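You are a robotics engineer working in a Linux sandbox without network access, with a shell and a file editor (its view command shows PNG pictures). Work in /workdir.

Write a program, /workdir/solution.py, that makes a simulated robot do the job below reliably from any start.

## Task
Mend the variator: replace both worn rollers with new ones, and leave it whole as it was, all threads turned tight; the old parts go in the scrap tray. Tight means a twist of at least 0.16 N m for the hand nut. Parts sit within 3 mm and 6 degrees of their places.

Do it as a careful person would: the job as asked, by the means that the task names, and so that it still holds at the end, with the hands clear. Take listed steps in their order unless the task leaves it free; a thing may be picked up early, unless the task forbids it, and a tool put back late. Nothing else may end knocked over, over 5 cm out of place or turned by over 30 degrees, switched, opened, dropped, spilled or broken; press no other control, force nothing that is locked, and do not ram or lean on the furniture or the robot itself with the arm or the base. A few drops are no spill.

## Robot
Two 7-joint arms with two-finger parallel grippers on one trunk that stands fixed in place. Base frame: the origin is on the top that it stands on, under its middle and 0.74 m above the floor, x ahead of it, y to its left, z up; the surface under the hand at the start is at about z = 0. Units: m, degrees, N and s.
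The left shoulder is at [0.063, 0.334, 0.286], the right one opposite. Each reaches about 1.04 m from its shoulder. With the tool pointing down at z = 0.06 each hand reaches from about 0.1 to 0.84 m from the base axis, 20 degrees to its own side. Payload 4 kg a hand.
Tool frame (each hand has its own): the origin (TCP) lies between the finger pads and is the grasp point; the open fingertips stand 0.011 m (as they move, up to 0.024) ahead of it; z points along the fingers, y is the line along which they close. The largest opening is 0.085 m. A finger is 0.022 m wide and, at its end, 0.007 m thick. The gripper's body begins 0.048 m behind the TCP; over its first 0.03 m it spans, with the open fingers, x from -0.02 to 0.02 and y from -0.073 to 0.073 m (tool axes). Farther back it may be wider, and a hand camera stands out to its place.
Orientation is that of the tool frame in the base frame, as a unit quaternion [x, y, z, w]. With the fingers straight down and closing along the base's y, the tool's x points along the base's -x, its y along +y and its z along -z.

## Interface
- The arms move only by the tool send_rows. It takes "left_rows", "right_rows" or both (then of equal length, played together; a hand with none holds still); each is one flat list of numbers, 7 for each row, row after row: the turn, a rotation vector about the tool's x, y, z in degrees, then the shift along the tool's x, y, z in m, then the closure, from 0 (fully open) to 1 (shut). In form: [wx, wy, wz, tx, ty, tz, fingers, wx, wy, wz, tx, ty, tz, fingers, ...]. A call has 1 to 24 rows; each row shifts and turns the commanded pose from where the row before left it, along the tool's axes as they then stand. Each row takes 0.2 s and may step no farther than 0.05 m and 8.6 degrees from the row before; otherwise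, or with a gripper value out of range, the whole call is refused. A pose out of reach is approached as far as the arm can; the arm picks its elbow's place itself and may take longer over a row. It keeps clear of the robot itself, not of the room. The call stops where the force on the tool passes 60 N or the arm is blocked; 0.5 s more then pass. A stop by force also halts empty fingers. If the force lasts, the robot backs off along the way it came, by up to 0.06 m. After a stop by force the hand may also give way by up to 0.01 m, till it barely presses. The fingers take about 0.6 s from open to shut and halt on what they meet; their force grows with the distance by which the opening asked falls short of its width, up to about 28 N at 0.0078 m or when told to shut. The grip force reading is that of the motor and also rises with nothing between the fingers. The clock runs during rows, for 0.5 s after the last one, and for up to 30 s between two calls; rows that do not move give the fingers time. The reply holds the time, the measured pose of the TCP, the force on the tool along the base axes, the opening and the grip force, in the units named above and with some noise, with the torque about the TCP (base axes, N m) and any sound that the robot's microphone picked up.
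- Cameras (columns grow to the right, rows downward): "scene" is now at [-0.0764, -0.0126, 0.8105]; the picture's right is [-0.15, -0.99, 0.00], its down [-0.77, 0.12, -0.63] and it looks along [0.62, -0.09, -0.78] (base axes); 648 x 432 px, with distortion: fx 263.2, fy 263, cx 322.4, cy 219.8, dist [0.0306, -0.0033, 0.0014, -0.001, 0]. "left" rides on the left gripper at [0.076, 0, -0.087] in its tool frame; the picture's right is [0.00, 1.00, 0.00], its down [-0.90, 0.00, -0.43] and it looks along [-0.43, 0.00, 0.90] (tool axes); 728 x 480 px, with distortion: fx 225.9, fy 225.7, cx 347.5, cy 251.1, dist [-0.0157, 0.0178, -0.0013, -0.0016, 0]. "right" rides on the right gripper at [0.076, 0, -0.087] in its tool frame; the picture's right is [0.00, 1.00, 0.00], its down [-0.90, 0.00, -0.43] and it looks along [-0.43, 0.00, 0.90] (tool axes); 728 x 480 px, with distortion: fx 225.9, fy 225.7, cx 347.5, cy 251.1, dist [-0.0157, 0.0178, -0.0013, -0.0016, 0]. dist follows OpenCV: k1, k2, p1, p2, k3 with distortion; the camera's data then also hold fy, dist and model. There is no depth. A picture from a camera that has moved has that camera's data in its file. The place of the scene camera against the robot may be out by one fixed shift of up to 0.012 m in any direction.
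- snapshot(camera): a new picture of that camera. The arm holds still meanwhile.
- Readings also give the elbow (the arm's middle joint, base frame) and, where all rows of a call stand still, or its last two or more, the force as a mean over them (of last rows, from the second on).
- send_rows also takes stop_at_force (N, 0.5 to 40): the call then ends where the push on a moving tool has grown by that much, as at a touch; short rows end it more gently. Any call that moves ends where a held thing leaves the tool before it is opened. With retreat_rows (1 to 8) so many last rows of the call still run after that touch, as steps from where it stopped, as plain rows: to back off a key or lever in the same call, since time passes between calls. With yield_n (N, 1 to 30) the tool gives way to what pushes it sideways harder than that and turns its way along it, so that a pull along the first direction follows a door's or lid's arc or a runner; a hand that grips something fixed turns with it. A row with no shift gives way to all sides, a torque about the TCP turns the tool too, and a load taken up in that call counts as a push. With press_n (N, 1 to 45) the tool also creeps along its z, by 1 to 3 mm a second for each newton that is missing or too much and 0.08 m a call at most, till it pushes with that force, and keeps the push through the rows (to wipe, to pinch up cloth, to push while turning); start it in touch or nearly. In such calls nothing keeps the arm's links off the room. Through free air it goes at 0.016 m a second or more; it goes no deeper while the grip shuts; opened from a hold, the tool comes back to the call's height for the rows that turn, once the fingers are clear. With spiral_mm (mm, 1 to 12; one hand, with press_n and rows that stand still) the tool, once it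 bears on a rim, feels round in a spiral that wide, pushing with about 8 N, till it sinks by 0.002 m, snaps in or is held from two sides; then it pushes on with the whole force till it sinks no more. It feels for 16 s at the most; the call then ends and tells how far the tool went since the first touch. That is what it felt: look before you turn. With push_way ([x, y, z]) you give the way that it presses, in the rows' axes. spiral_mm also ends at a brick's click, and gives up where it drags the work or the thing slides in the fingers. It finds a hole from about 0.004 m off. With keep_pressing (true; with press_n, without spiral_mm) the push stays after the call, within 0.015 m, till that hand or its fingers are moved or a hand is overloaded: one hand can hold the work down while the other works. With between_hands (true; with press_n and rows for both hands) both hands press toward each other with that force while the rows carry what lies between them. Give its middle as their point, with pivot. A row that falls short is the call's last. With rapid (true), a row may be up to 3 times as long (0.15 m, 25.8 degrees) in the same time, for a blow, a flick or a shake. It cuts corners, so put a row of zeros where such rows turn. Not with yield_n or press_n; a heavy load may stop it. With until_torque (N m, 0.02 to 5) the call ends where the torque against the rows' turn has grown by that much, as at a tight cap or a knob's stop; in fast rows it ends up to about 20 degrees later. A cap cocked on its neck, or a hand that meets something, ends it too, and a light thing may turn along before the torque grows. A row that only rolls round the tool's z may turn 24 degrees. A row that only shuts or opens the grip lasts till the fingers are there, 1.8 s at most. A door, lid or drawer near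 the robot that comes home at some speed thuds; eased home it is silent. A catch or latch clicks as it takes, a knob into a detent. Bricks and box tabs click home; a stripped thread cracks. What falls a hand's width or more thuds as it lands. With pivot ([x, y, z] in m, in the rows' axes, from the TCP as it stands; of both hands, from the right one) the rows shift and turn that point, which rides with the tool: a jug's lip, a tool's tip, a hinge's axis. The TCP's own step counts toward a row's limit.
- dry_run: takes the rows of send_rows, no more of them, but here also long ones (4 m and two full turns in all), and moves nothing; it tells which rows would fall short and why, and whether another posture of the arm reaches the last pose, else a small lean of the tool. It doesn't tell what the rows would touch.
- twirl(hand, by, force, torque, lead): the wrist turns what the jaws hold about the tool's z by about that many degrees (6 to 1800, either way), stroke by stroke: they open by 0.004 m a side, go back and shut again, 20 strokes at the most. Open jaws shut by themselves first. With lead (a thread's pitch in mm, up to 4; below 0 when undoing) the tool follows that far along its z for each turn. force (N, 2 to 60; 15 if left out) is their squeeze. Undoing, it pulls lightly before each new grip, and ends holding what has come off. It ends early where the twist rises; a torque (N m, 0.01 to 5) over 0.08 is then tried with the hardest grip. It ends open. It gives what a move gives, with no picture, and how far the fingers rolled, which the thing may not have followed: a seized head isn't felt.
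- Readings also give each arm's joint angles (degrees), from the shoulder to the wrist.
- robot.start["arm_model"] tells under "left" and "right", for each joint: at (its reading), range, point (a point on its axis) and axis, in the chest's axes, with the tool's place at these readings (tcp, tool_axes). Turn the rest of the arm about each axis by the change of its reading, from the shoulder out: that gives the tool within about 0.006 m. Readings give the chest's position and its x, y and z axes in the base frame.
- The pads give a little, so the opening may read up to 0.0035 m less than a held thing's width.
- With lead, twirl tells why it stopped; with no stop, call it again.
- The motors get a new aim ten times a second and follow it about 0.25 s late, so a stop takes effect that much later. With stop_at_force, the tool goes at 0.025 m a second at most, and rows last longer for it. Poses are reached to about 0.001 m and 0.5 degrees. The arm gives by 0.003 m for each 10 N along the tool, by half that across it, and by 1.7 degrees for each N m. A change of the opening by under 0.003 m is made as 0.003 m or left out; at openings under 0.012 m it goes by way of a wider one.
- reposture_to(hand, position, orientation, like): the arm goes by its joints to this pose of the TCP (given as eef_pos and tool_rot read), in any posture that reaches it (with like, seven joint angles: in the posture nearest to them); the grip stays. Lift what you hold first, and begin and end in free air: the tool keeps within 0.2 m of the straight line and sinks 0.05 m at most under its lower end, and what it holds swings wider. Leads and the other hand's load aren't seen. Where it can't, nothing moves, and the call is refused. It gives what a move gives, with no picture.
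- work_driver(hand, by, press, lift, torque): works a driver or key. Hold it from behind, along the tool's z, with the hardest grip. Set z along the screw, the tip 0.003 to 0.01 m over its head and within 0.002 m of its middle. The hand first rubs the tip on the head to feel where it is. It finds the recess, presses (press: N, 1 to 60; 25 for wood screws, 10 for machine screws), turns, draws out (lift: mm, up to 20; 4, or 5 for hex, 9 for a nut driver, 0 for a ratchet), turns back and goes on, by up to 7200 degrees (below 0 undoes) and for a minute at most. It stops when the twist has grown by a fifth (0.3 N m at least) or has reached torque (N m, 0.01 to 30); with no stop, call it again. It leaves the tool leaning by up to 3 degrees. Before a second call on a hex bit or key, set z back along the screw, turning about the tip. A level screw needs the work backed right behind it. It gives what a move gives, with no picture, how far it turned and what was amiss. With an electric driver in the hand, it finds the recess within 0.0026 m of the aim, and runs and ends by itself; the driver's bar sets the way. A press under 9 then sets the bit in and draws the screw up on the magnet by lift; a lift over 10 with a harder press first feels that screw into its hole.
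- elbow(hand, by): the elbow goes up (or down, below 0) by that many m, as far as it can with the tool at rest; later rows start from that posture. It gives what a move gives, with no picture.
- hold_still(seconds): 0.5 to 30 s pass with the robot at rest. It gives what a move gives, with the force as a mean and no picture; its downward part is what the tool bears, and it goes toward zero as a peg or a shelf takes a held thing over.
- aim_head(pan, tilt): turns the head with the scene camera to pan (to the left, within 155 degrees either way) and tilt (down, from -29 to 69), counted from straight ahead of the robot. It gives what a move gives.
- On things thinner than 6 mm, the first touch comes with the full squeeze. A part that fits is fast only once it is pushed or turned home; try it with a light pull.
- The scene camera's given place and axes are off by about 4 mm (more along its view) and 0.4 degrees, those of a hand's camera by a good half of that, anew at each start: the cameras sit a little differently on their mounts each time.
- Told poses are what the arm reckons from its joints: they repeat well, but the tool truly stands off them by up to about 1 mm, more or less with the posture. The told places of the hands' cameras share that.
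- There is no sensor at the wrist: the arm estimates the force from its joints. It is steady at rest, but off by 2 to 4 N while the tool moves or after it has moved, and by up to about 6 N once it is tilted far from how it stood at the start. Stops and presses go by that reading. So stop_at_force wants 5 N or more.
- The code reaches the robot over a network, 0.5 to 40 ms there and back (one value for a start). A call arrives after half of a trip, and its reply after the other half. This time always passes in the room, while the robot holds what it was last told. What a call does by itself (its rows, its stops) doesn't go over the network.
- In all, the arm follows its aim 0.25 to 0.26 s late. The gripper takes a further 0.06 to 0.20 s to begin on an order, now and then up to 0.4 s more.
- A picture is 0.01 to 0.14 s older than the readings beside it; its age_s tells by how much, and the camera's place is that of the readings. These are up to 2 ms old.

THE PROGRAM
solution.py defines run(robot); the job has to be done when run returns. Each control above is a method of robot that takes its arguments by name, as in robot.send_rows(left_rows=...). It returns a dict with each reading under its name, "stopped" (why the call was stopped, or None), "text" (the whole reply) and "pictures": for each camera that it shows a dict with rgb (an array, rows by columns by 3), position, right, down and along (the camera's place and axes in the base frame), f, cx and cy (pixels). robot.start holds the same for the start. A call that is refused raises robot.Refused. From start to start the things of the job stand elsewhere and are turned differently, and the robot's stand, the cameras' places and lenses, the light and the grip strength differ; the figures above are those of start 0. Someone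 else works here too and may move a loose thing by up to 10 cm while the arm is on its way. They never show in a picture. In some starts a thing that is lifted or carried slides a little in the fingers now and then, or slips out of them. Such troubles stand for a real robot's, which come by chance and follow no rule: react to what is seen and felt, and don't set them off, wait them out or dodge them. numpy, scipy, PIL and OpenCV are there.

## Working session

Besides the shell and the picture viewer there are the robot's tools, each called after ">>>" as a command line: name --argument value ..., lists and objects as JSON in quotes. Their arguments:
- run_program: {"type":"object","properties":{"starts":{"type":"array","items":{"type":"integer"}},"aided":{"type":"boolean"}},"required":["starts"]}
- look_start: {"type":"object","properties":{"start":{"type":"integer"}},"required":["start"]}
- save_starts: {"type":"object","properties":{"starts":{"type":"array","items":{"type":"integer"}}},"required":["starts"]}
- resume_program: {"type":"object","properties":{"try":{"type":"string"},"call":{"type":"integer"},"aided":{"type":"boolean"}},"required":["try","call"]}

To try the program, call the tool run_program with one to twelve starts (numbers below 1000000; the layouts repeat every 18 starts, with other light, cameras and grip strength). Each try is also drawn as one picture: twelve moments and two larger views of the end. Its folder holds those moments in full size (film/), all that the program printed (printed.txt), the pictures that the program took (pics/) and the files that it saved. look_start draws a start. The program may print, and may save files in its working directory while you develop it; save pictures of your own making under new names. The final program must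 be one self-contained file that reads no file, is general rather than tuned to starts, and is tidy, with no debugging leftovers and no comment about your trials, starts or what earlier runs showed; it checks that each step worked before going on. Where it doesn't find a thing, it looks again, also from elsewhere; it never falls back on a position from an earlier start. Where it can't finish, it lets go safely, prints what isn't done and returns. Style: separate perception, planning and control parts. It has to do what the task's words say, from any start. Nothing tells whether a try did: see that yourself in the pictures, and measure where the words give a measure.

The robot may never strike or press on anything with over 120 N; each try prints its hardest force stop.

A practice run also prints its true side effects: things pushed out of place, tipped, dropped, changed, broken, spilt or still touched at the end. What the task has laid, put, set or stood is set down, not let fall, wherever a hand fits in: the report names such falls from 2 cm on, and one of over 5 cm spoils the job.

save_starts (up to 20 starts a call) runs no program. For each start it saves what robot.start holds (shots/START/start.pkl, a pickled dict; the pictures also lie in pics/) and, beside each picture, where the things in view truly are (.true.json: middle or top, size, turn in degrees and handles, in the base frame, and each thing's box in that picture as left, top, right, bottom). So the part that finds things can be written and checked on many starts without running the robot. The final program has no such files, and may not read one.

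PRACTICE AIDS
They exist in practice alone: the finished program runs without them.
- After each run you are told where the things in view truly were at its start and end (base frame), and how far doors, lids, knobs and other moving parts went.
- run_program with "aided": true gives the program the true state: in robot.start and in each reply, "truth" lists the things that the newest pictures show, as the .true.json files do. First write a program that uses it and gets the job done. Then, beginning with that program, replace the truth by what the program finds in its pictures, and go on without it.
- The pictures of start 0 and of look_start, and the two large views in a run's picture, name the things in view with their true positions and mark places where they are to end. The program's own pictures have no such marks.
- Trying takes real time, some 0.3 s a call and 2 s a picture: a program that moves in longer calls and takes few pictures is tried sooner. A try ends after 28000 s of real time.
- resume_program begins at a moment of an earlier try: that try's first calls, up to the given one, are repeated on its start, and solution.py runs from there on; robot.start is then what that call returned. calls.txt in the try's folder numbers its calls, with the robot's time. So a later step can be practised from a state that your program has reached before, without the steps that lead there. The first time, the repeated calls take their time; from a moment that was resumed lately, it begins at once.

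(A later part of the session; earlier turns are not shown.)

```bash
cd /workdir; cat src/d_plan.py src/e_arm.py
```

```text
# ======================================================================================
# Planning
# ======================================================================================

HOVER = 0.045               # a grip is looked at from this much above
ROLLER_OPENING = 0.032
RELAY = 100                 # cost of a grip after which the part has to be set down and taken anew
LEANS = (0, 14, -14, 27, -27)


class Bench:
    """What is known of where things are."""

    def __init__(self, board, centre):
        self.board, self.centre = board, centre
        self.stack = [PULLEY, PLATE, COVER, WASHER, NUT]    # what sits on the spindle, bottom first
        self.nut_base = NUT.seat                            # how high the nut is on its thread
        self.pulley = centre                                # the pulley's middle; it has some play
        self.posts = None                                   # bearing of one of its guide posts
        self.channels = []                                  # (bearing, kind of roller or None)
        self.loose = []                                     # (part, pose) of what lies about
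        self.tray = None
        self.grid = Grid(board.pose.p, BOARD.half.max() + 0.2, 0.002)
        cells = self.grid.points(0)
        out = board.toward_leaflet(cells)
        self.far = (out > 0.005) | (board.beyond(cells) > 0.15)
        lip_and_leaflet = np.where(out > -0.022, np.clip(3 * out, 0.022, 0.28), 0.0)
        self.bare = np.maximum(np.where(board.beyond(cells) < 0, BOARD_Z, 0.0), lip_and_leaflet).astype(np.float32)

    def seated(self, part):
        """The pose that a part has on the spindle."""
        return upright(at(self.centre, self.nut_base if part is NUT else part.seat))

    def rollers_in_place(self):
        return [(part, channel_pose(self.pulley, angle)) for angle, part in self.channels if part is not None]

    def known(self, part):
        """Poses of the loose parts of a kind, but for those that are scrapped."""
        return [pose for other, pose in self.loose if other is part and not (part is WORN_ROLLER and self.in_tray(pose.p))]

    def forget(self, part, near):
        self.loose = [(other, pose) for other, pose in self.loose
                      if other is not part or (part in ROLLERS and apart(pose.p, near) > 0.017)]

    def note(self, part, pose):
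        self.forget(part, pose.p)
        self.loose.append((part, pose))

    def in_tray(self, point):
        return self.tray is not None and TRAY.beyond(self.tray.inverse()(point)) < 0

    def on_variator(self, point):
        return apart(point, self.centre) < COVER.radius

    def ground(self, part):
        """A height map of what a loose part can lie on; out of sight where it is not to be sought."""
        ground = self.relief(part, 0.0)
        ground.heights[self.far] = 1.0
        if part in ROLLERS and PLATE in self.stack:
            ground.add_disc(self.centre, COVER.radius, 1.0)
        if part is WORN_ROLLER and self.tray is not None:
            ground.add_box(self.tray, TRAY.half, 1.0)
        return ground

    def relief(self, without=None, margin=0.003):
        """A height map, widened by a margin, of everything but the loose things of this kind or with this pose."""
        relief = Relief(self.grid, self.bare.copy(), margin)
        relief.add_box(upright(at(self.centre, 0), self.board.pose.spin), [STAND_HALF] * 2, STAND_TOP)
        relief.add_disc(self.centre, 0.009, SPINDLE_TOP)
        for part in self.stack:
            if part is PULLEY:
                self.add_pulley(relief)
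            else:
                relief.add_part(part, self.seated(part))
        if self.tray is not None:
            relief.add_box(self.tray, TRAY.half, self.tray.p[2] + TRAY_FLOOR)
            relief.add_box(self.tray, TRAY.half, self.tray.p[2] + TRAY.height, wall=0.003)
        for part, pose in self.loose:
            if pose is not without and part is not without:
                relief.add_part(part, pose)
        return relief

    def add_pulley(self, relief):
        relief.add_disc(self.pulley, COVER.radius, ROLLER_Z - NEW_ROLLER.radius if self.channels else WALL_Z)
        relief.add_disc(self.pulley, COVER.radius, PULLEY.seat + PULLEY.rim, wall=0.005)
        relief.add_disc(self.pulley, 0.026, WALL_Z)
        relief.add_disc(self.pulley, 0.013, PULLEY.seat + PULLEY.height)
        for angle, _ in self.channels:
            relief.add_box(upright(at(self.pulley, 0) + 0.046 * heading(angle), angle), [0.022, WALL_SIDE + 0.001], WALL_Z)
        for angle in () if self.posts is None else self.posts + np.arange(0, 360, 120):
            relief.add_box(upright(at(self.pulley, 0) + POST_CIRCLE * heading(angle), angle), [0.007, 0.002], POST_Z)
        for part, pose in self.rollers_in_place():
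            relief.add_box(upright(pose.p, bearing(pose.axis)), [part.width / 2, 0.009], ROLLER_Z + part.radius)


class Relief:
    """A height map."""

    def __init__(self, grid, heights, margin):
        self.grid, self.heights, self.margin = grid, heights, margin

    def add(self, z, outline, wall):
        """Raise the map to z inside an outline, or only along it if the thickness of a wall is given."""
        layer = np.zeros_like(self.heights)
        cv2.fillPoly(layer, [outline(self.margin)] + ([outline(-wall - self.margin)] if wall else []), float(z))
        np.maximum(self.heights, layer, out=self.heights)

    def add_disc(self, middle, radius, z, wall=None):
        def outline(grow):
            return self.grid.index(at(middle, 0) + revolve((radius + grow, 0), count=40))

        self.add(z, outline, wall)

    def add_box(self, pose, half, z, wall=None):
        def outline(grow):
            x, y = np.array(half) + grow
            return self.grid.index(pose([(x, y, 0), (-x, y, 0), (-x, -y, 0), (x, -y, 0)]))

        self.add(z, outline, wall)

    def add_part(self, part, pose):
        top = pose(part.outline)[:, 2].max()
        if part in ROLLERS:
            self.add_disc(pose.p, 0.0135, top)
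        else:
            self.add_disc(pose((0, 0, part.middle)), part.radius, top + (0.012 if part is PLATE else 0.0))
            self.add_disc(pose.p, part.width / 2, pose.p[2] + part.height)

    def under(self, points):
        index = self.grid.index(points).clip(0, self.grid.count - 1)
        return self.heights[index[..., 1], index[..., 0]]

    def clearance(self, points):
        return float((points[:, 2] - self.under(points)).min())


@functools.lru_cache(32)
def hand_points(gap):
    """Points all over the hand and the wrist, in the tool frame."""
    points = []
    for block, spacing in [(b, 0.006) for b in hand_blocks(gap)] + [(b, 0.013) for b in ARM_BLOCKS]:
        near, far = np.array(block)
        for share in np.linspace(0, 1, 2 + int(abs(near[4] - far[4]) / spacing)):
            x0, x1, y0, y1, z = near + share * (far - near)
            x, y = np.meshgrid(np.linspace(x0, x1, 2 + int(abs(x1 - x0) / spacing)),
                               np.linspace(y0, y1, 2 + int(abs(y1 - y0) / spacing)))
            keep = np.ones(x.shape, bool)
            keep[1:-1, 1:-1] = share == 0
            points.append(np.c_[x[keep], y[keep], np.full(keep.sum(), z)])
    return np.vstack(points)


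def body_points(part):
    """Points on the underside and rim of a part, in its own frame."""
    if part in ROLLERS:
        return part.outline
    return np.vstack([part.outline] + [revolve((r, 0), count=60) for r in np.arange(part.radius, 0, -0.008)])


class Reach:
    """Which tool poses the arm takes with its elbow up and its joints well within their range."""

    def __init__(self, model, chest):
        joints = np.array(model['point']) + chest
        self.shoulder = at(joints[0], joints[1][2])
        self.upper = np.linalg.norm(joints[3] - joints[1])
        self.fore = np.linalg.norm(joints[5] - joints[3])
        self.hand = np.linalg.norm(np.array(model['tcp']) + chest - joints[5])

    def middle_yaw(self, point):
        """The yaw at which the last joint is in the middle of its range."""
        return bearing(point - self.shoulder) - 180

    def tool(self, p, yaw, lean=0.0):
        middle = self.middle_yaw(p)
        return Tool(p, middle + wrap(yaw - middle), lean)

    def allows(self, tool, roll_limit=150):
        axes = tool.pose.R
        wrist = tool.p - self.hand * axes[:, 2] - self.shoulder
        span = np.linalg.norm(wrist)
        if not 0.265 < span < self.upper + self.fore - 0.018:
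            return False
        slope = math.asin(wrist[2] / span) - math.acos((self.fore ** 2 + span ** 2 - self.upper ** 2) / (2 * self.fore * span))
        forearm = math.cos(slope) * heading(bearing(wrist)) + math.sin(slope) * UP
        if not 20 < math.degrees(math.acos(np.clip(forearm @ axes[:, 2], -1, 1))) < 108:
            return False
        hinge = np.cross(forearm, axes[:, 2])
        hinge /= np.linalg.norm(hinge)
        roll = math.degrees(math.acos(np.clip(-hinge @ axes[:, 1], -1, 1)))
        return hinge @ heading(bearing(wrist) + 90) > 0.35 and roll < roll_limit

    def gate(self, tool):
        """An upright pose close by that is easy to reach."""
        wrist = tool.p - self.hand * tool.pose.axis - self.shoulder
        span = np.clip(math.hypot(*wrist[:2]), 0.33, 0.60)
        return Tool(at(self.shoulder + span * heading(bearing(tool.p - self.shoulder)), tool.p[2]), tool.yaw)


def plan_route(reach, relief, body, start, goal):
    """Way points from start to goal: up, across clear of everything, and down."""
    for stops in ([start, goal], [start, reach.gate(start), reach.gate(goal), goal]):
        samples = [a.toward(b, share) for a, b in zip(stops, stops[1:])
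                   for share in np.linspace(0, 1, 3 + int(apart(a.p, b.p) / 0.012 + abs(a.yaw - b.yaw) / 12))]
        cruise = max(tool.p[2] + 0.012 - relief.clearance(tool.pose(body)) for tool in samples)
        if all(reach.allows(tool.at_height(max(tool.p[2], cruise)), 175) for tool in samples[1:-1]):
            break
    return [tool.at_height(max(tool.p[2], cruise)) for tool in stops] + [goal]


@dataclass
class Grip:
    tool: Tool
    opening: float
    width: float
    cost: float


def usable(reach, relief, body, tool, least):
    return (reach.allows(tool) and reach.allows(tool.raised(HOVER))
            and relief.clearance(tool.pose(body)) >= least)


def flat_grips(part, pose, yaw):
    """Ways to take a round part that lies about flat: (cost, yaw, lean, width, place of the fingertips)."""
    axis = pose.axis if pose.tilt > 5 else UP
    ways = [(0 if pose.tilt <= 5 and not lean else RELAY + abs(lean), yaw + change, lean)
            for change in range(-180, 180, 15) for lean in LEANS]
    if pose.tilt > 5:
        ways += [(0, bearing(axis), pose.tilt), (0, bearing(axis) + 180, -pose.tilt)]
    for cost, way, lean in ways:
        slant = np.linalg.norm(np.cross(axis, tool_axes(way, lean)[:, 2]))
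        yield cost, way, lean, part.width, pose.p + axis * (max(part.grip - tip_reach(part.width), 0.001) + 0.011 * slant)


def rolling_grips(part, pose, yaw):
    """Likewise for a roller, or for the nut on its side.

    A roller that lies is best taken by its faces. What has to be tipped over is taken by its
    sides, with the hand leaning as far as it can. In a tight place only the top is taken.
    """
    along, across = bearing(pose.axis), min(2 * part.radius, NUT.width)
    if pose.tilt < 45:
        ways = [(cost, yaw + change, lean, across, (0.003, -0.005))
                for change in range(-180, 180, 20) for lean, cost in ((LEANS[-1], RELAY), (0, 2 * RELAY))]
    elif part is NUT:
        ways = [(RELAY if lean == LEANS[-1] else 2 * RELAY, along + side, lean, across, (0.005,)) for side in (0, 180) for lean in LEANS]
    else:
        ways = [(abs(lean), along + side, lean, part.width, (0.002, -0.003)) for side in (90, -90) for lean in LEANS]
        ways += [(RELAY + abs(lean), along + side, lean, across, (0.005,)) for side in (0, 180) for lean in LEANS]
    for cost, way, lean, width, depths in ways:
        for depth in depths:
            yield cost + 40 * (depth < 0), way, lean, width, pose((0, 0, part.middle)) + depth * tool_axes(way, lean)[:, 2]


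def plan_grip(bench, reach, part, pose, yaw):
    """The best grip on a loose part, with about this yaw if it can be; or None."""
    rolls = part in ROLLERS or pose.tilt > 45
    ways = []
    for cost, way, lean, width, tips in (rolling_grips if rolls else flat_grips)(part, pose, yaw):
        tool = reach.tool(tips - tip_reach(width) * tool_axes(way, lean)[:, 2], way, lean)
        ways.append((cost + abs(tool.yaw - yaw) / 20, tool, width))
    ways.sort(key=lambda way: way[0])
    for margin, play in ((0.003, 0.014), (0.001, 0.008)):
        relief = bench.relief(pose, margin)
        for cost, tool, width in ways:
            if usable(reach, relief, hand_points(width + play), tool, 0.0005 if rolls else -0.002):
                return Grip(tool, width + play, width, cost)
    return None


def tipped(in_hand):
    """By how many degrees the tool has to lean for a held part's axis to be vertical."""
    return wrap(math.degrees(math.atan2(in_hand.axis[0], -in_hand.axis[2])), 180)


def held_well(part, in_hand):
    """Whether a part can go into the variator as it is held."""
    return abs(in_hand.axis[1]) > 0.9 if part in ROLLERS else abs(tipped(in_hand)) < (4 if part is NUT else 35)


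def resting_lean(part, in_hand, lean):
    """The lean that lays a held roller on its side, or another part flat; the present one if there is none."""
    if part in ROLLERS and held_well(part, in_hand):
        return 0.0
    wanted = wrap(tipped(in_hand) + 90 * (part in ROLLERS), 180)
    return min(wanted, 50.0) if -35 < wanted < 72 else lean


def free_places(bench, relief, radius, cost, overhang=0.0):
    """Places on the board, cheapest first, with nothing but bare board within a radius."""
    taken = relief.heights > BOARD_Z + 1e-4
    rails = bench.grid.index(bench.board.rails)
    taken[rails[:, 1], rails[:, 0]] = True
    room = cv2.distanceTransform((~taken).astype(np.uint8), cv2.DIST_L2, 5) * bench.grid.cell
    places = bench.grid.points(BOARD_Z)[::3, ::3][room[::3, ::3] > radius]
    places = places[bench.board.beyond(places) < overhang - radius]
    return places[np.argsort(cost(places))]


def plan_parking(bench, reach, part, in_hand, yaw):
    """Where to set a round part down, so that those still to come find room too; or None."""
    def cost(places):
        from_variator = np.linalg.norm(places[:, :2] - bench.centre, axis=1)
        return np.abs(from_variator - 0.175) + 0.35 * np.linalg.norm(places[:, :2] - reach.shoulder[:2], axis=1)

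    def berth(other):
        return other.radius + (room / 4 if other in (COVER, PLATE) else room)

    @functools.cache
    def tool_at(other, place):
        tools = (reach.tool(at(place, BOARD_Z + other.grip), yaw + change) for change in (0, -45, 45, -90, 90))
        return next((tool for tool in tools if usable(reach, relief, bodies[other], tool.raised(0.003), 0)), None)

    def arrange(options):
        (first, places), *rest = options
        for place in places:
            left = [(other, p[np.linalg.norm(p - place, axis=1) > berth(first) + berth(other)]) for other, p in rest]
            if all(len(p) for _, p in left) and tool_at(first, tuple(place)) is not None:
                others = arrange(left) if left else {}
                if others is not None:
                    return {first: tool_at(first, tuple(place)), **others}
        return None

    to_come = [other for other in (COVER, PLATE, NUT, WASHER) if other is part or other in bench.stack]
    bodies = {other: hand_points(other.width + 0.014) for other in to_come}
    for room, overhang, parts in ((0.024, 0, to_come), (0.016, 0.3, to_come), (0.008, 0.4, to_come), (0.004, 0.5, [part])):
        relief = bench.relief()
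        for other, pose in bench.loose:
            if other in ROLLERS:
                relief.add_disc(pose.p, 0.015 + room, pose.p[2] + other.radius)
        tool_at.cache_clear()
        options = [(other, free_places(bench, relief, berth(other), cost, overhang * other.radius)) for other in parts]
        plan = arrange([(other, places[[any(reach.allows(reach.tool(at(p, BOARD_Z + other.grip), yaw + a)) for a in (0, -90))
                                        for p in places]]) for other, places in options])
        if plan is not None:
            return resting_tool(reach, part, in_hand, at(plan[part].p, BOARD_Z), plan[part].yaw, tipped(in_hand))
    return None


def resting_tool(reach, part, in_hand, place, yaw, lean):
    """The tool pose at which a held part just rests on a place."""
    tool = reach.tool(place, yaw, lean)
    held = tool.pose * in_hand
    lowest = held(body_points(part))[:, 2].min()
    return Tool(place + place - at(held((0, 0, part.middle)), lowest), tool.yaw, lean)


def plan_relay(bench, reach, part, in_hand, now):
    """Where and how to set a roller or the nut down so that it can be taken better; or None."""
    relief, body = bench.relief(), hand_points(2 * part.radius + 0.014)
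    lean = resting_lean(part, in_hand, now.lean)
    for room in (0.03, 0.014):
        places = free_places(bench, relief, part.radius + room, lambda p: np.linalg.norm(p[:, :2] - now.p[:2], axis=1))
        for place in places[:2400:13]:
            if apart(place, bench.centre) < 0.14:
                continue
            for change in sorted(range(-180, 180, 30), key=abs):
                tool = resting_tool(reach, part, in_hand, place, now.yaw + change, lean)
                if usable(reach, relief, body, tool.raised(0.003), 0):
                    rest = come_to_rest(part, tool.pose * in_hand, BOARD_Z)
                    after = reach.tool(rest.p + 0.024 * UP, bearing(rest.axis) + 90 if rest.tilt > 45 else now.yaw)
                    if any(usable(reach, relief, body, reach.tool(after.p, after.yaw + a), 0) for a in (0, 180)):
                        return tool
    return None


def come_to_rest(part, pose, level):
    """The pose that a part settles in when it is let go on a level."""
    middle = pose((0, 0, part.middle))
    if pose.tilt > 45:
        return lying(at(middle, level + part.radius) - part.middle * heading(bearing(pose.axis)), bearing(pose.axis))
    return upright(at(middle, level + (part.width / 2 if part in ROLLERS else 0.0)), pose.spin)


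def plan_scrapping(bench, reach, part, in_hand):
    """Where to set a roller down in the tray, or None."""
    relief, body = bench.relief(margin=0.005), hand_points(ROLLER_OPENING)
    floor = bench.tray.p[2] + TRAY_FLOOR
    spots = [bench.tray((x, y, 0)) for x in (-0.024, -0.012, 0, 0.012, 0.024) for y in (-0.018, 0, 0.018)]
    first = not any(bench.in_tray(pose.p) for _, pose in bench.loose)
    spots.sort(key=lambda spot: -apart(spot, reach.shoulder) if first else apart(spot, bench.tray.p))
    outward = reach.middle_yaw(bench.tray.p)
    yaws = sorted((bench.tray.spin + a for a in range(0, 360, 15)), key=lambda a: abs(wrap(a - outward)) + 2 * abs(wrap(a - bench.tray.spin, 90)))
    for above in (0.001, 0.008, 0.016):
        for lean in (0, 15, 25, 35, 45):
            for yaw, spot in itertools.product(yaws[:5], spots):
                tool = resting_tool(reach, part, in_hand, at(spot, floor), yaw, lean)
                load = np.vstack([body, in_hand(part.outline)])
                if usable(reach, relief, load, tool.raised(above), 0):
                    return tool.raised(above - 0.001)
    return None


def plan_view(reach, point, height, yaw):
    """A tool pose that puts the camera straight over a point, or else has it look there at a slant."""
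    for lean, change in itertools.product((0, 15, 30), sorted(range(-180, 180, 20), key=abs)):
        sight = tool_axes(yaw + change, lean) @ [CAMERA_AHEAD, 0, height - CAMERA_ABOVE]
        tool = reach.tool(at(point, 0) - sight, yaw + change, lean)
        if reach.allows(tool):
            return tool
    return reach.gate(reach.tool(at(point, height - CAMERA_ABOVE), reach.middle_yaw(at(point, 0))))


# ======================================================================================
# Control
# ======================================================================================

ROWS_PER_CALL = 24
TOUCH = 6.0                 # N that end a careful move
WRIST_GIVE = 1.7            # degrees for each N m


class Mishap(Failure):
    """A move went amiss in a way that is worth another try."""


def closure(gap):
    return float(np.clip(1 - gap / FULL_GAP, 0, 1))


class Arm:
    """One arm: turns poses into rows, and keeps track of its commanded pose and of what it holds."""

    def __init__(self, robot, side):
        self.robot, self.side = robot, side
        self.reach = Reach(robot.start['arm_model'][side], np.array(robot.start['chest position']))
        self.part = self.in_hand = self.width = None
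        self.read(robot.start)
        self.lost_at = self.pose.p      # where a part last slipped out
        self.restart()
        self.closure = closure(self.gap)

    def read(self, reply):
        self.pose = Pose(np.array(reply[self.side + '_eef_pos'], float), Rot.from_quat(reply[self.side + '_tool_rot']).as_matrix())
        self.gap = reply[self.side + '_finger_gap']
        self.twist = reply[self.side + '_torque'][2]
        self.roll_joint = reply[self.side + '_joint angles'][6]
        return reply

    def measured(self):
        """The measured pose as a Tool."""
        yaw = bearing(self.pose.R[:, 1]) - 90
        lean = math.degrees(math.atan2(-self.pose.axis @ heading(yaw), -self.pose.axis[2]))
        about = self.reach.middle_yaw(self.pose.p) + self.roll_joint
        return Tool(self.pose.p, about + wrap(yaw - about), lean)

    def felt_twist(self):
        """The twist against a turn to the right: the mean of its reading and of what the wrist's lag tells."""
        return (self.twist + (self.measured().yaw - self.aim.yaw) / WRIST_GIVE) / 2

    def restart(self):
        """After a stop, the robot's commanded pose is the measured one."""
        self.command, self.aim = self.pose, self.measured()

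    @property
    def held(self):
        """The pose of the part in the fingers."""
        return self.pose * self.in_hand

    def send(self, rows, **options):
        """Play rows; tell whether they all ran."""
        for first in range(0, len(rows), ROWS_PER_CALL):
            batch = np.array(rows[first:first + ROWS_PER_CALL], float)
            reply = self.read(self.robot.send_rows(**{self.side + '_rows': batch.ravel().tolist()}, **options))
            for row in batch:
                self.command = self.command * Pose(row[3:6], Rot.from_rotvec(row[:3], degrees=True).as_matrix())
            stopped = reply['stopped'] or 'out of reach' in reply['text']
            if stopped:
                self.restart()
            if self.part is not None and self.gap < self.width - 0.004:
                part, self.part, self.lost_at = self.part, None, self.pose.p
                raise Mishap(f'the {part.name} slipped out of the fingers')
            if stopped:
                return False
        return True

    def row(self, before, after):
        step = before.inverse() * after
        return [*Rot.from_matrix(step.R).as_rotvec(degrees=True), *step.p, self.closure]

    def follow(self, stops, step=0.04, **options):
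        """Go through tool poses on straight lines; tell whether the last was reached."""
        rows, before, start = [], self.command, self.aim
        for stop in stops:
            count = max(np.linalg.norm(stop.p - before.p) / step, (abs(stop.yaw - start.yaw) + abs(stop.lean - start.lean)) / 7.5)
            if count < 0.05 and stop is not stops[-1]:
                continue
            count = max(1, math.ceil(count))
            offset = start.pose.inverse() * before
            slant = Rot.from_matrix(offset.R).as_rotvec()
            for k in range(1, count + 1):
                left = 1 - k / count
                after = start.toward(stop, k / count).pose * Pose(left * offset.p, Rot.from_rotvec(left * slant).as_matrix())
                rows.append(self.row(before, after))
                before = after
            start = stop
        arrived = self.send(rows, **options)
        if arrived:
            self.aim = stops[-1]
        return arrived

    def move(self, stops, step=0.04):
        """Go through free air; then take half of what the hand stands off its aim into account."""
        if not self.follow(stops, step):
            raise Mishap('the arm was stopped on its way')
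        error = self.command.inverse() * self.pose
        self.command = self.command * Pose(error.p / 2, Rot.from_rotvec(Rot.from_matrix(error.R).as_rotvec() / 2).as_matrix())

    def feel(self, goal, force=TOUCH, step=0.005):
        """Go slowly toward a pose until something is touched or holds the hand back; tell whether it was."""
        way = (goal.p - self.aim.p) / max(np.linalg.norm(goal.p - self.aim.p), 1e-6)
        return not self.follow([goal], step, stop_at_force=force) or (goal.p - self.pose.p) @ way > 0.002

    def set_fingers(self, gap):
        self.closure = closure(gap)
        self.send([[0] * 6 + [self.closure]])

    def take(self, part, pose, width):
        """Shut the fingers on a part; tell whether they found it."""
        self.set_fingers(0)
        if abs(self.gap - width) > 0.0028:
            return False
        self.hold(part, pose, width)
        return True

    def hold(self, part, pose, width):
        """Note a part as held; the fingers centre it and set its axis along or square to their closing line."""
        in_hand = self.pose.inverse() * pose
        axis = in_hand.axis * ([0, 1, 0] if abs(in_hand.axis[1]) > 0.7 else [1, 0, 1])
        squared = Rot.from_rotvec(np.cross(in_hand.axis, axis / np.linalg.norm(axis))).as_matrix() @ in_hand.R
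        self.part, self.width, self.in_hand = part, width, Pose(in_hand.p * [1, 0, 1], squared)

    def release(self, gap):
        self.part = None
        self.set_fingers(gap)

    def roll(self, degrees, gap, lead=0.0, per_row=14.0, **options):
        """Set the fingers, then turn about the upright tool's axis, rising by `lead` for each turn to the left."""
        rows = [[0] * 6 + [closure(gap)]] if closure(gap) != self.closure else []
        self.closure = closure(gap)
        count = max(1, math.ceil(abs(degrees) / per_row))
        rise = lead * degrees / 360
        rows += [[0, 0, -degrees / count, 0, 0, -rise / count, self.closure]] * count
        goal = Tool(self.aim.p + rise * UP, self.aim.yaw + degrees, self.aim.lean)
        arrived = self.send(rows, **options)
        if arrived:
            self.aim = goal
        return arrived

    def reposture(self, tool):
        """Go to a pose by the joints, ending with the elbow up."""
        middle = self.reach.middle_yaw(tool.p)
        like = [middle + 180, 26, 0, 89, 0, 65, tool.yaw - middle]
        reply = self.read(self.robot.reposture_to(hand=self.side, position=tool.p.tolist(), like=like,
                                                  orientation=Rot.from_matrix(tool.pose.R).as_quat().tolist()))
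        self.restart()
        if not reply['stopped'] and np.linalg.norm(self.pose.p - tool.p) < 0.003:
            self.command, self.aim = tool.pose, tool
```

```bash
cd /workdir; sed -n 1,340p src/f_job.py
```

```text
# ======================================================================================
# The job
# ======================================================================================

WORK_YAW = -90.0            # the large parts come off and go on with the camera to the left
STROKE = 320.0              # the wrist's turn for one grip on the nut
NUT_OPENING = 0.047
TIGHT = 0.22                # N m that have to be felt; the task asks for 0.16
OVER_SPINDLE = 0.205        # height from which the hand looks at what sits on the spindle
WORN_COUNT = 2


class Repair:
    """The steps of the job. Each looks before it acts, checks what it did, and tries again if need be."""

    def __init__(self, robot):
        self.robot = robot
        self.arm = Arm(robot, 'right')
        self.reach = self.arm.reach
        self.mount, self.gain = np.zeros(6), np.ones(3)
        self.bench = None

    def steps(self):
        return [('find the variator', self.survey),
                ('undo the hand nut', lambda: self.take_off(NUT)),
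                ('take the washer off', lambda: self.take_off(WASHER)),
                ('take the dust cover off', lambda: self.take_off(COVER)),
                ('take the ramp plate off', lambda: self.take_off(PLATE)),
                ('put the worn rollers in the scrap tray', self.scrap_worn_rollers),
                ('fit the new rollers', self.fit_new_rollers),
                ('put the ramp plate on', lambda: self.put_on(PLATE)),
                ('put the dust cover on', lambda: self.put_on(COVER)),
                ('put the washer on', lambda: self.put_on(WASHER)),
                ('screw the hand nut tight', lambda: self.put_on(NUT)),
                ('check the whole', self.inspect)]

    # ---- looking and moving --------------------------------------------------------------

    def look(self):
        """A view from the hand. A held part is measured in it, since it may have slid, and then left out."""
        arm = self.arm
        view = View(self.robot.snapshot(camera='right')['pictures']['right'], arm.gap, arm.pose, self.mount, self.gain)
        if arm.part is not None:
            pose = fit_held(view, arm.part, arm.held)
            log('hold', arm.part.name, arm.in_hand, '->', pose and arm.pose.inverse() * pose)  # DEV
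            if pose is not None:
                arm.in_hand = arm.pose.inverse() * pose
            view.hide(arm.held(arm.part.outline), 3)
        return view

    def body(self, gap=0.0):
        """Points on the hand, open by at least this gap, and on what it holds."""
        arm = self.arm
        hand = hand_points(round(max(gap, arm.gap), 3))
        return hand if arm.part is None else np.vstack([hand, arm.in_hand(body_points(arm.part))])

    def go(self, goal, gap=0.0):
        """Bring the tool to a pose, clear of everything; an empty hand sets its opening on the way."""
        arm = self.arm
        route = plan_route(self.reach, self.bench.relief(), self.body(gap), arm.aim, goal)
        if gap and arm.part is None:
            arm.closure = closure(gap)
        arm.move(route, 0.04 if arm.part is None else 0.03)

    def look_over(self, point, height, yaw=None):
        tool = plan_view(self.reach, point, height, self.arm.aim.yaw if yaw is None else yaw)
        self.go(tool.raised(max(0.0, 0.012 - self.bench.relief().clearance(tool.pose(self.body())))))
        return self.look()

    def rise(self, by):
        self.arm.move([self.arm.aim.raised(by)], 0.015)

    def recover(self, mishap):
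        """Get clear after a mishap, and leave empty fingers open."""
        print(f'Trying again: {mishap}.')
        if self.arm.part is None:
            self.arm.set_fingers(max(self.arm.gap + 0.008, ROLLER_OPENING))
        self.arm.follow([self.arm.aim.raised(0.02)], 0.01)

    def persist(self, action, tries=6):
        """Repeat an action until it tells that nothing is left to do."""
        trouble = 'it did not succeed'
        for _ in range(tries):
            try:
                if action():
                    return
            except Mishap as mishap:
                trouble = str(mishap)
                self.recover(mishap)
        raise Failure(trouble)

    # ---- finding things --------------------------------------------------------------------

    def first_sight(self):
        """Roughly where the variator is: from the first pictures, else by turning the head."""
        start = self.robot.start
        middle = self.reach.shoulder + [0.45, 0.15, 0]
        centre = find_variator([View(picture) for picture in start['pictures'].values()], middle, 0.5)
        for pan, tilt in ((-15, 50), (-40, 50), (15, 50), (-15, 65), (-15, 35)):
            if centre is None:
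                self.robot.aim_head(pan=pan, tilt=tilt)
                centre = find_variator([View(self.robot.snapshot(camera='scene')['pictures']['scene'])], middle, 0.5)
        return middle[:2] if centre is None else centre

    def survey(self):
        """Find the variator, the board, the tray and the new rollers, and calibrate the hand camera."""
        arm, centre = self.arm, self.first_sight()
        left = Arm(self.robot, 'left')
        if left.pose.p[1] < 0.14:
            left.follow([Tool(np.array([0.48, 0.15, 0.42]), left.aim.yaw)])
        arm.reposture(Tool(at(centre, 0.33), WORK_YAW))
        first = self.stroke_yaws(centre)[0]
        for shift in ((0, 0), (-0.06, 0.05), (0.05, -0.04), (-0.1, -0.05)):
            if shift != (0, 0):
                arm.move([arm.aim.at_height(0.33), Tool(at(centre + shift, 0.33), WORK_YAW)])
            views = [self.look()]
            self.gain = colour_gain(views[0], centre)
            views[0].adjust(self.mount, self.gain)
            seen = find_variator(views, centre, 0.35)
            if seen is None:
                continue
            centre = seen
            for offset, z, yaw in (((0.03, -0.05), 0.28, -170), ((-0.04, 0.0), 0.23, -250), ((0, 0), 0.21, first)):
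                arm.move([Tool(at(centre + offset, z), yaw)])
                views.append(self.look())
            found = calibrate_camera(views, centre)
            log('calibration', found)  # DEV
            if found is None:
                continue
            mount, centre = found
            for view in views:
                view.adjust(mount, self.gain)
            board = find_board(views, centre)
            if board is not None:
                self.mount, self.bench = mount, Bench(board, centre)
                self.bench.tray = find_tray(views[0], board, board.pose.p, BOARD.half.max())
                for view in views[1::-1]:
                    self.note_sightings(view, NEW_ROLLER, board.pose.p, 0.5)
                log('board', board.pose, board.leaflet, len(board.rails), 'tray', self.bench.tray, [p for _, p in self.bench.loose])  # DEV
                return
            for view in views:
                view.adjust(self.mount, self.gain)
        raise Failure('the variator and its board were not found')

    def viewpoints(self, near):
        """Views from above: of a place, then of the whole board from both sides, then of one piece after another."""
        yield self.look_over(near, 0.30)
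        board = self.bench.board.pose
        halves = sorted((board((x, 0, 0)) for x in (-0.17, 0.14)), key=lambda p: apart(p, near))
        for yaw, point in zip((WORK_YAW, WORK_YAW, WORK_YAW - 180, WORK_YAW - 180), halves + halves[::-1]):
            yield self.look_over(point - 0.08 * heading(yaw), 0.36, yaw)
        for x, y in ((-0.2, 0.08), (-0.16, -0.13), (0.0, -0.19), (0.16, -0.13), (0.2, 0.08), (0.0, 0.08)):
            yield self.look_over(board((x, y, 0)), 0.25)

    def see_variator(self, view):
        """Update the spindle's place from a view; tell whether it was seen."""
        bench = self.bench
        for part in (COVER, PULLEY) if COVER in bench.stack else (PULLEY, COVER):
            pose = find_seated(view, part, bench.centre, 0.12)
            if pose is not None:
                bench.centre = pose.p[:2] if NUT in bench.stack else find_spindle(view, pose.p)
                bench.pulley = pose.p[:2]
                log('variator', pose, bench.centre)  # DEV
                return True
        return False

    def view_variator(self):
        """A view of the variator from above, with the spindle's place brought up to date."""
        for height in (0.29, 0.36, 0.30, 0.40):
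            for _ in range(2):
                view = self.look_over(self.bench.centre, height)
                if not self.see_variator(view):
                    break
                if apart(view.camera.p, self.bench.centre) < 0.025:
                    return view
        raise Failure('the variator is no longer seen')

    def over_spindle(self, yaw, gap):
        """Hover over the spindle, wherever it now is. Gives the view from there."""
        for _ in range(3):
            self.go(Tool(at(self.bench.centre, OVER_SPINDLE), yaw), gap)
            view = self.look()
            if not self.see_variator(view):
                self.view_variator()
            elif apart(self.arm.pose.p, self.bench.centre) < 0.004:
                return view
        raise Mishap('the variator was not where it had been')

    def view_seated(self, part, yaw):
        """A view that shows a part in its place on the spindle, from a second side if need be; or None."""
        for side in (yaw, yaw + math.copysign(100, self.reach.middle_yaw(self.arm.pose.p) - yaw)):
            view = self.over_spindle(side, min(part.width + 0.014, NUT_OPENING))
            if sits_at(view, part, self.bench.seated(part)):
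                return view
        return None

    def note_sightings(self, view, part, near, half):
        """Note the loose parts of a kind within a square, and give their poses; scrapped rollers do not count."""
        bench = self.bench
        if part in ROLLERS:
            for roller, pose in bench.rollers_in_place():
                view.hide(pose(roller.outline), 3)
        poses = find_loose(view, part, bench.ground(part).under, near, half)
        for pose in poses:
            bench.note(part, pose)
        return poses

    def search(self, part):
        """Look for loose parts of a kind, from one place after another."""
        for view in self.viewpoints(self.arm.lost_at):
            poses = self.note_sightings(view, part, view.camera.p, 0.3)
            log('search', part.name, poses)  # DEV
            if poses:
                return poses
        raise Failure(f'no {part.name} was found')

    # ---- picking up and setting down -------------------------------------------------------

    def choose(self, part):
        """The loose part to take next, and a grip on it or None. One that lies in the variator comes first."""
        arm, bench = self.arm, self.bench
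        poses = bench.known(part) or self.search(part)
        yaw = arm.aim.yaw if part in ROLLERS else WORK_YAW
        plans = [(pose, plan_grip(bench, self.reach, part, pose, yaw)) for pose in poses]
        return min(plans, key=lambda p: (not bench.on_variator(p[0].p), p[1].cost // RELAY if p[1] else 9, apart(p[0].p, arm.pose.p)))

    def pick_up(self, part):
        """Pick a loose part up, after looking again from just above it."""
        arm, bench = self.arm, self.bench
        for looks in range(10):
            pose, grip = self.choose(part)
            if grip is None:
                view = self.look_over(pose.p, pose.p[2] + 0.16 + 0.02 * looks, arm.aim.yaw + 70 * looks)
            else:
                self.go(grip.tool.raised(HOVER), grip.opening)
                view = self.look()
            bench.forget(part, pose.p)
            seen = min(self.note_sightings(view, part, pose.p, 0.13), key=lambda s: apart(s.p, pose.p), default=None)
            log('pick', part.name, pose, '->', seen, grip)  # DEV
            if seen is None:
                continue
            if part in (COVER, PLATE):
                seen.R = seen.R @ turn('z', pose.spin - seen.spin)
            grip = plan_grip(bench, self.reach, part, seen, arm.aim.yaw)
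            if grip is not None and (self.is_above(grip) or (looks > 2 and apart(seen.p, pose.p) < 0.003)):
                self.grasp(part, seen, grip)
                return
        raise Failure(f'no way was found to pick the {part.name} up')

    def is_above(self, grip):
        aim, goal = self.arm.aim, grip.tool.raised(HOVER)
        return np.linalg.norm(aim.p - goal.p) < 0.012 and abs(aim.yaw - goal.yaw) < 16 and abs(aim.lean - goal.lean) < 10

    def grasp(self, part, pose, grip):
        arm = self.arm
        if not self.is_above(grip):
            self.go(grip.tool.raised(HOVER))
        arm.closure = closure(grip.opening)
        arm.move([grip.tool.raised(0.022)])
        if arm.feel(grip.tool) and arm.pose.p[2] > grip.tool.p[2] + 0.003:
            raise Mishap(f'the fingers came down on something at the {part.name}')
        if not arm.take(part, pose, grip.width):
            raise Mishap(f'the fingers missed the {part.name}')
        self.bench.forget(part, pose.p)

    def fetch(self, part):
        """End with a loose part held the way it goes in; one that lies badly is first laid down anew."""
        arm = self.arm
        for _ in range(6):
            if arm.part is None:
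                self.pick_up(part)
            if held_well(part, arm.in_hand):
                return
            self.lay_down(plan_relay(self.bench, self.reach, part, arm.in_hand, arm.aim))
        raise Failure(f'the {part.name} could not be brought into a good grip')

    def lay_down(self, tool, level=BOARD_Z):
        """Lower the held part till it touches, near the height of this tool pose, and let go."""
        arm, part = self.arm, self.arm.part
        log('lay', part.name, tool)  # DEV
        if tool is None:
            raise Failure(f'there is no room for the {part.name}')
        self.go(tool.raised(0.02))
        if arm.feel(tool.raised(-0.002)) and arm.pose.p[2] > tool.p[2] + 0.004:
            arm.feel(tool.raised(-0.002))
        self.bench.note(part, come_to_rest(part, arm.held, level))
        arm.release(arm.width + (0.014 if level == BOARD_Z else 0.009))
        self.rise(0.03)

    # ---- taking the variator apart -----------------------------------------------------------

    def take_off(self, part):
        def attempt():
            self.take_in_hand(part)
            self.lay_down(plan_parking(self.bench, self.reach, part, self.arm.in_hand, WORK_YAW))
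            return True

        self.persist(attempt)

    def take_in_hand(self, part):
        """End with a round part held, from the spindle or from wherever it lies; it may have fallen back."""
        bench = self.bench
        if self.arm.part is None and not bench.known(part) and (part in bench.stack or part is not NUT):
            view = self.view_seated(part, self.stroke_yaws()[0] if part is NUT else WORK_YAW)
            if view is not None:
                self.note_sightings(view, NEW_ROLLER, bench.centre, 0.2)
                if part is PLATE and bench.posts is None:
                    bench.posts = plate_spin(view, bench.seated(PLATE))
                self.lift_off(part)
                return
            if part is NUT and bench.nut_base < SPINDLE_TOP - 0.003:
                raise Mishap('the hand nut is not seen on the spindle')
            bench.stack = [other for other in bench.stack if other is not part]
        self.fetch(part)

    def lift_off(self, part):
        arm, bench = self.arm, self.bench
        if part is NUT:
            self.unscrew_nut()
        else:
            self.grip_on_spindle(part)
        bench.stack = [other for other in bench.stack if other is not part]
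        arm.move([arm.aim.at_height(SPINDLE_TOP + 0.012 + part.grip)], 0.01)

    def grip_on_spindle(self, part):
        """Take a part that sits on the spindle, also if it is caught a little too high."""
        arm, bench = self.arm, self.bench
        tool = Tool(bench.seated(part).p + part.grip * UP, WORK_YAW)
        arm.move([tool.at_height(arm.aim.p[2]), tool.at_height(SPINDLE_TOP + 0.03), tool.raised(0.018)], 0.02)
        if arm.feel(tool) and arm.pose.p[2] > tool.p[2] + 0.003:
            tool = tool.at_height(arm.pose.p[2] + 0.003)
            arm.move([tool])
        if not arm.take(part, upright(tool.p - part.grip * UP, bench.posts - 30 if part is PLATE else 0.0), part.width):
            raise Mishap(f'the fingers missed the {part.name}')

    def stroke_yaws(self, centre=None):
        """The two ends of a stroke of the wrist."""
        middle = self.reach.middle_yaw(at(self.bench.centre if centre is None else centre, 0))
```

```bash
cd /workdir; sed -n 341,680p src/f_job.py
```

```text
        return middle - STROKE / 2, middle + STROKE / 2

    def regrip_nut(self, yaw):
        """Bring open fingers round the nut on its thread, with this yaw."""
        arm = self.arm
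        arm.part = None
        tool = Tool(self.bench.seated(NUT).p + NUT.grip * UP, yaw)
        if arm.pose.p[2] > tool.p[2] + 0.016:
            arm.set_fingers(NUT_OPENING)
            self.go(tool.raised(0.022))
            if arm.feel(tool):
                raise Mishap('the fingers came down on the hand nut')
        elif not arm.roll(yaw - arm.aim.yaw, NUT_OPENING):
            raise Mishap('the wrist was stopped at the nut')
        elif np.linalg.norm(arm.pose.p - tool.p) > 0.0008 or abs(arm.aim.lean) > 1:
            arm.move([tool])

    def turn_nut(self, degrees, **options):
        """Shut the fingers and turn the nut, to the left if above 0; tell whether it went all the way."""
        arm, bench = self.arm, self.bench
        before = arm.aim.yaw
        free = arm.roll(degrees, 0, THREAD_PITCH, **options)
        bench.nut_base = float(np.clip(bench.nut_base + THREAD_PITCH * (arm.aim.yaw - before) / 360, NUT.seat, SPINDLE_TOP + 0.001))
        log('stroke', free, arm.aim.yaw, arm.measured().yaw - arm.aim.yaw, arm.twist, bench.nut_base)  # DEV
        if abs(arm.gap - NUT.width) > 0.003:
            raise Mishap('the fingers lost the hand nut')
        return free

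    def nut_comes_free(self):
        """Pull lightly at the nut."""
        start = self.arm.aim
        if not self.arm.feel(start.raised(0.004), step=0.001):
            return True
        self.arm.follow([start])
        return False

    def unscrew_nut(self):
        arm = self.arm
        for _ in range(12):
            self.regrip_nut(self.stroke_yaws()[0])
            self.turn_nut(STROKE)
            if self.bench.nut_base > SPINDLE_TOP - 0.002 and self.nut_comes_free():
                arm.hold(NUT, upright(arm.pose.p - NUT.grip * UP), NUT.width)
                return
        raise Failure('the hand nut does not come off')

    # ---- the rollers -----------------------------------------------------------------------

    def read_channels(self):
        """Look into the open pulley; note each channel's bearing and what it holds, and any roller astray."""
        bench = self.bench
        view = self.view_variator()
        spin = pulley_spin(view, bench.pulley)
        bench.posts += wrap(spin + 30 - bench.posts, 60)
        bench.channels = [(spin + 60 * k, channel_content(view, bench.pulley, spin + 60 * k)) for k in range(CHANNELS)]
        bench.loose = [(part, pose) for part, pose in bench.loose if not bench.on_variator(pose.p)]
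        for part in ROLLERS:
            self.note_sightings(view, part, bench.centre, COVER.radius)
        log('channels', bench.pulley, spin, bench.posts, [p and p.name[0] for _, p in bench.channels], [p for _, p in bench.loose if bench.on_variator(p.p)])  # DEV

    def channels_with(self, kind):
        return [angle for angle, part in self.bench.channels if part is kind]

    def channel_tool(self, angle, tips):
        """The tool pose over a channel, closing across it, with shut fingertips at this height."""
        p = at(channel_pose(self.bench.pulley, angle).p, tips + tip_reach(NEW_ROLLER.width))
        middle = self.reach.middle_yaw(p)
        return Tool(p, middle + wrap(angle - middle, 180))

    def lift_roller(self, part, angle):
        """Take a roller out of its channel, by as much of its faces as stands over the walls."""
        arm = self.arm
        tips = WALL_Z + 0.002
        self.go(self.channel_tool(angle, 0.13), ROLLER_OPENING)
        arm.move([self.channel_tool(angle, tips + 0.012)])
        for _ in range(4):
            if arm.feel(self.channel_tool(angle, tips)) and arm.pose.p[2] > self.channel_tool(angle, tips + 0.004).p[2]:
                raise Mishap('the fingers came down on the pulley')
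            if arm.take(part, channel_pose(self.bench.pulley, angle), part.width):
                self.rise(0.03)
                return
            tips += 0.0015 if arm.gap > part.width else -0.0015
            arm.set_fingers(ROLLER_OPENING)
        raise Mishap(f'the fingers missed the {part.name}')

    def see_tray(self, view):
        """Update the tray's pose and what lies in it from a view; tell whether it was seen."""
        bench = self.bench
        near = bench.board.pose.p if bench.tray is None else bench.tray.p
        tray = find_tray(view, bench.board, near, 0.4 if bench.tray is None else 0.13)
        if tray is not None:
            bench.loose = [(part, pose) for part, pose in bench.loose if not bench.in_tray(pose.p)]
            bench.tray = tray
            for pose in scrap_in_tray(view, tray):
                bench.note(WORN_ROLLER, pose)
        log('tray', tray, [pose for _, pose in bench.loose if bench.in_tray(pose.p)])  # DEV
        return tray is not None

    def find_the_tray(self):
        near = self.bench.board.pose.p if self.bench.tray is None else self.bench.tray.p
        if not any(self.see_tray(view) for view in self.viewpoints(near)):
            raise Failure('the scrap tray was not found')

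    def scrapped(self):
        return sum(part is WORN_ROLLER and self.bench.in_tray(pose.p) for part, pose in self.bench.loose)

    def scrap_held(self):
        """Lay the held roller in the scrap tray."""
        arm, bench = self.arm, self.bench
        if bench.tray is None:
            self.find_the_tray()
        for _ in range(4):
            tool = plan_scrapping(bench, self.reach, arm.part, arm.in_hand)
            if tool is not None:
                self.go(tool.raised(0.075))
                view = self.look()
            if tool is None or not self.see_tray(view):
                self.find_the_tray()
                continue
            tool = plan_scrapping(bench, self.reach, arm.part, arm.in_hand)
            if tool is not None and apart(tool.p, arm.aim.p) < 0.05:
                self.lay_down(tool, bench.tray.p[2] + TRAY_FLOOR)
                return
        raise Failure('no way was found into the scrap tray')

    def scrap_worn_rollers(self):
        """Empty the channels of worn rollers. One that is lost on its way is sought again at the end."""
        try:
            self.persist(self.scrap_one, tries=12)
        except Failure:
            if self.arm.part is not None or len(self.channels_with(None)) < WORN_COUNT:
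                raise

    def scrap_one(self):
        """Bring a worn roller into the tray, from its channel or from where it fell; tell whether none was left."""
        if self.arm.part is None:
            if PLATE not in self.bench.stack:
                self.read_channels()
            worn = self.channels_with(WORN_ROLLER)
            if worn:
                self.lift_roller(WORN_ROLLER, worn[0])
            else:
                if self.scrapped() < WORN_COUNT:
                    self.find_the_tray()
                if self.scrapped() >= WORN_COUNT:
                    return True
                self.pick_up(WORN_ROLLER)
        self.scrap_held()
        return False

    def fit_new_rollers(self):
        self.persist(self.fit_one, tries=14)

    def fit_one(self):
        """Lay a new roller in an empty channel; tell whether none was left to fill."""
        arm = self.arm
        if arm.part is None:
            self.read_channels()
            if len(self.channels_with(NEW_ROLLER)) == CHANNELS:
                return True
        self.fetch(NEW_ROLLER)
        self.read_channels()
        if not self.channels_with(None):
            raise Failure('no empty channel is seen')
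        angle = self.channels_with(None)[0]
        tool = self.channel_tool(angle, WALL_Z + 0.0015)
        offset = (tool.pose * arm.in_hand).p - channel_pose(self.bench.pulley, angle).p - 0.0015 * heading(angle)
        tool = Tool(tool.p - at(offset, min(offset[2], 0)), tool.yaw)
        self.go(tool.raised(0.035))
        arm.move([tool.raised(0.016)])
        if arm.feel(tool) and arm.pose.p[2] > tool.p[2] + 0.004:
            raise Mishap('the new roller did not go into its channel')
        arm.release(ROLLER_OPENING)
        self.rise(0.03)
        return False

    # ---- building the variator up ----------------------------------------------------------

    def put_on(self, part):
        self.persist(lambda: self.try_putting_on(part), tries=10)

    def try_putting_on(self, part):
        arm, bench = self.arm, self.bench
        if part not in bench.stack:
            yaw = self.bring_over_spindle(part)
            if part is NUT:
                self.start_thread(yaw)
            else:
                self.lower_onto_seat(part, yaw)
            bench.stack.append(part)
        if part is NUT:
            self.screw_nut_down()
        arm.move([arm.aim.at_height(OVER_SPINDLE)], 0.02)
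        if self.view_seated(part, arm.aim.yaw) is None:
            if part is not NUT:
                bench.stack.remove(part)
            raise Mishap(f'the {part.name} is not seen in its place')
        return True

    def seating_tool(self, part, yaw, base):
        """The tool pose that holds the part level on the spindle's axis, its underside at `base`."""
        lean = tipped(self.arm.in_hand)
        tool = Tool(np.zeros(3), yaw, lean if abs(lean) > 1.5 else 0.0)
        return Tool(at(self.bench.centre, base) - (tool.pose * self.arm.in_hand).p, tool.yaw, tool.lean)

    def seating_yaw(self, part):
        """The yaw that gives the part the turn it had; the plate's shoes have to meet the posts."""
        arm = self.arm
        if part is NUT:
            return self.stroke_yaws()[1]
        change = wrap(self.bench.posts - 30 - arm.held.spin, 120) if part is PLATE else -arm.held.spin
        yaw = self.reach.tool(at(self.bench.centre, 0), arm.aim.yaw + change).yaw
        yaws = (yaw, yaw + 120, yaw - 120)
        return next((y for y in yaws if self.reach.allows(self.seating_tool(part, y, part.seat))), yaw)

    def bring_over_spindle(self, part):
        """Hold a part just over the spindle's tip, with both measured. Gives the tool's yaw."""
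        arm, bench = self.arm, self.bench
        if arm.part is not None:
            self.see_variator(self.look_over(bench.centre + 0.035 * heading(arm.aim.yaw)[:2], 0.31))
        self.take_in_hand(part)
        self.go(self.seating_tool(part, self.seating_yaw(part), SPINDLE_TOP + 0.014))
        view = self.look()
        if not held_well(part, arm.in_hand):
            raise Mishap(f'the {part.name} has turned in the fingers')
        if part in (WASHER, NUT):
            self.see_variator(view)
        yaw = self.seating_yaw(part)
        arm.move([self.seating_tool(part, yaw, SPINDLE_TOP + 0.006)])
        return yaw

    def lower_onto_seat(self, part, yaw):
        arm = self.arm
        seat = self.seating_tool(part, yaw, part.seat)
        for _ in range(2):
            touched = arm.feel(seat.raised(-0.004))
            log('seat', part.name, touched, arm.pose.p - seat.p)  # DEV
            if touched and arm.pose.p[2] < seat.p[2] + 0.002:
                arm.release(part.width + 0.014)
                return
        arm.move([seat.raised(SPINDLE_TOP + 0.012 - part.seat)], 0.01)
        raise Mishap(f'the {part.name} did not come down on its seat')

    def start_thread(self, yaw):
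        """Set the nut on the spindle's tip, give it most of a turn, and feel that it holds."""
        arm = self.arm
        on_tip = self.seating_tool(NUT, yaw, SPINDLE_TOP - 0.001)
        touched = arm.feel(on_tip.raised(-0.006), step=0.002)
        log('nut touch', touched, arm.pose.p - on_tip.p)  # DEV
        if not touched:
            raise Mishap('the hand nut did not meet the spindle')
        base = SPINDLE_TOP - 0.001 + arm.pose.p[2] - on_tip.p[2]
        arm.follow([self.seating_tool(NUT, yaw - a, base - THREAD_PITCH * a / 360) for a in np.linspace(0, STROKE, 24)[1:]])
        if self.nut_comes_free():
            raise Mishap('the thread did not take')
        self.bench.nut_base = SPINDLE_TOP - 0.001 - THREAD_PITCH * STROKE / 360

    def screw_nut_down(self):
        bench = self.bench
        first, last = self.stroke_yaws()
        for _ in range(14):
            self.regrip_nut(last)
            if self.turn_nut(-STROKE, until_torque=0.25) and bench.nut_base > NUT.seat:
                continue
            if self.arm.aim.yaw < first + 70:
                self.regrip_nut(first + 140)
            if self.tighten():
                if bench.nut_base > NUT.seat + 0.004:
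                    self.lift_off(NUT)
                    raise Mishap('the hand nut jammed on its way down')
                bench.nut_base = NUT.seat
                return
        raise Failure('the hand nut does not get tight')

    def tighten(self):
        """Turn the nut on by small steps, then turn open fingers likewise; tell whether the twist was that much higher."""
        def twists(gap, count):
            felt = []
            for _ in range(count):
                self.arm.roll(-8, gap, per_row=3)
                felt.append(self.arm.felt_twist())
            return felt

        holding, idle = twists(0, 5)[-3:], twists(NUT_OPENING, 3)
        log('tighten', holding, idle)  # DEV
        return np.mean(holding) - np.mean(idle) > TIGHT

    # ---- the end ---------------------------------------------------------------------------

    def inspect(self):
        """See that the variator is whole and the old rollers are in the tray."""
        if self.view_seated(COVER, self.arm.aim.yaw) is None:
            raise Failure('the variator does not look whole')
        self.find_the_tray()
        self.persist(self.scrap_one)

    def lay_aside(self):
        """Set the held part down where there is room, else on whatever lies straight below."""
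        arm, bench = self.arm, self.bench
        if arm.part in ROLLERS or not held_well(arm.part, arm.in_hand):
            tool = plan_relay(bench, self.reach, arm.part, arm.in_hand, arm.aim)
        else:
            tool = plan_parking(bench, self.reach, arm.part, arm.in_hand, WORK_YAW)
        self.lay_down(tool or arm.aim.raised(-bench.relief().clearance(arm.pose(self.body()))))

    def withdraw(self):
        """Set down whatever is still held, and bring the hand clear."""
        arm = self.arm
        for _ in range(3):
            try:
                if arm.part is not None:
                    self.lay_aside()
            except Mishap as mishap:
                self.recover(mishap)
        if arm.part is None and arm.closure > closure(arm.gap + 0.004):
            arm.set_fingers(arm.gap + 0.012)
        high = arm.aim.at_height(max(arm.aim.p[2], 0.25))
        arm.follow([high if self.reach.allows(high, 175) else self.reach.gate(high)], 0.02)


def run(robot):
    repair = Repair(robot)
    steps = repair.steps()
    for number, (name, step) in enumerate(steps):
        if skip(repair, number):  # DEV
            continue  # DEV
        try:
            step()
        except (Failure, robot.Refused) as trouble:
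            repair.withdraw()
            print(f'Could not {name}: {trouble}. Not done:', '; '.join(name for name, _ in steps[number:]) + '.')
            return
    repair.withdraw()
    print('The variator is mended.')
```

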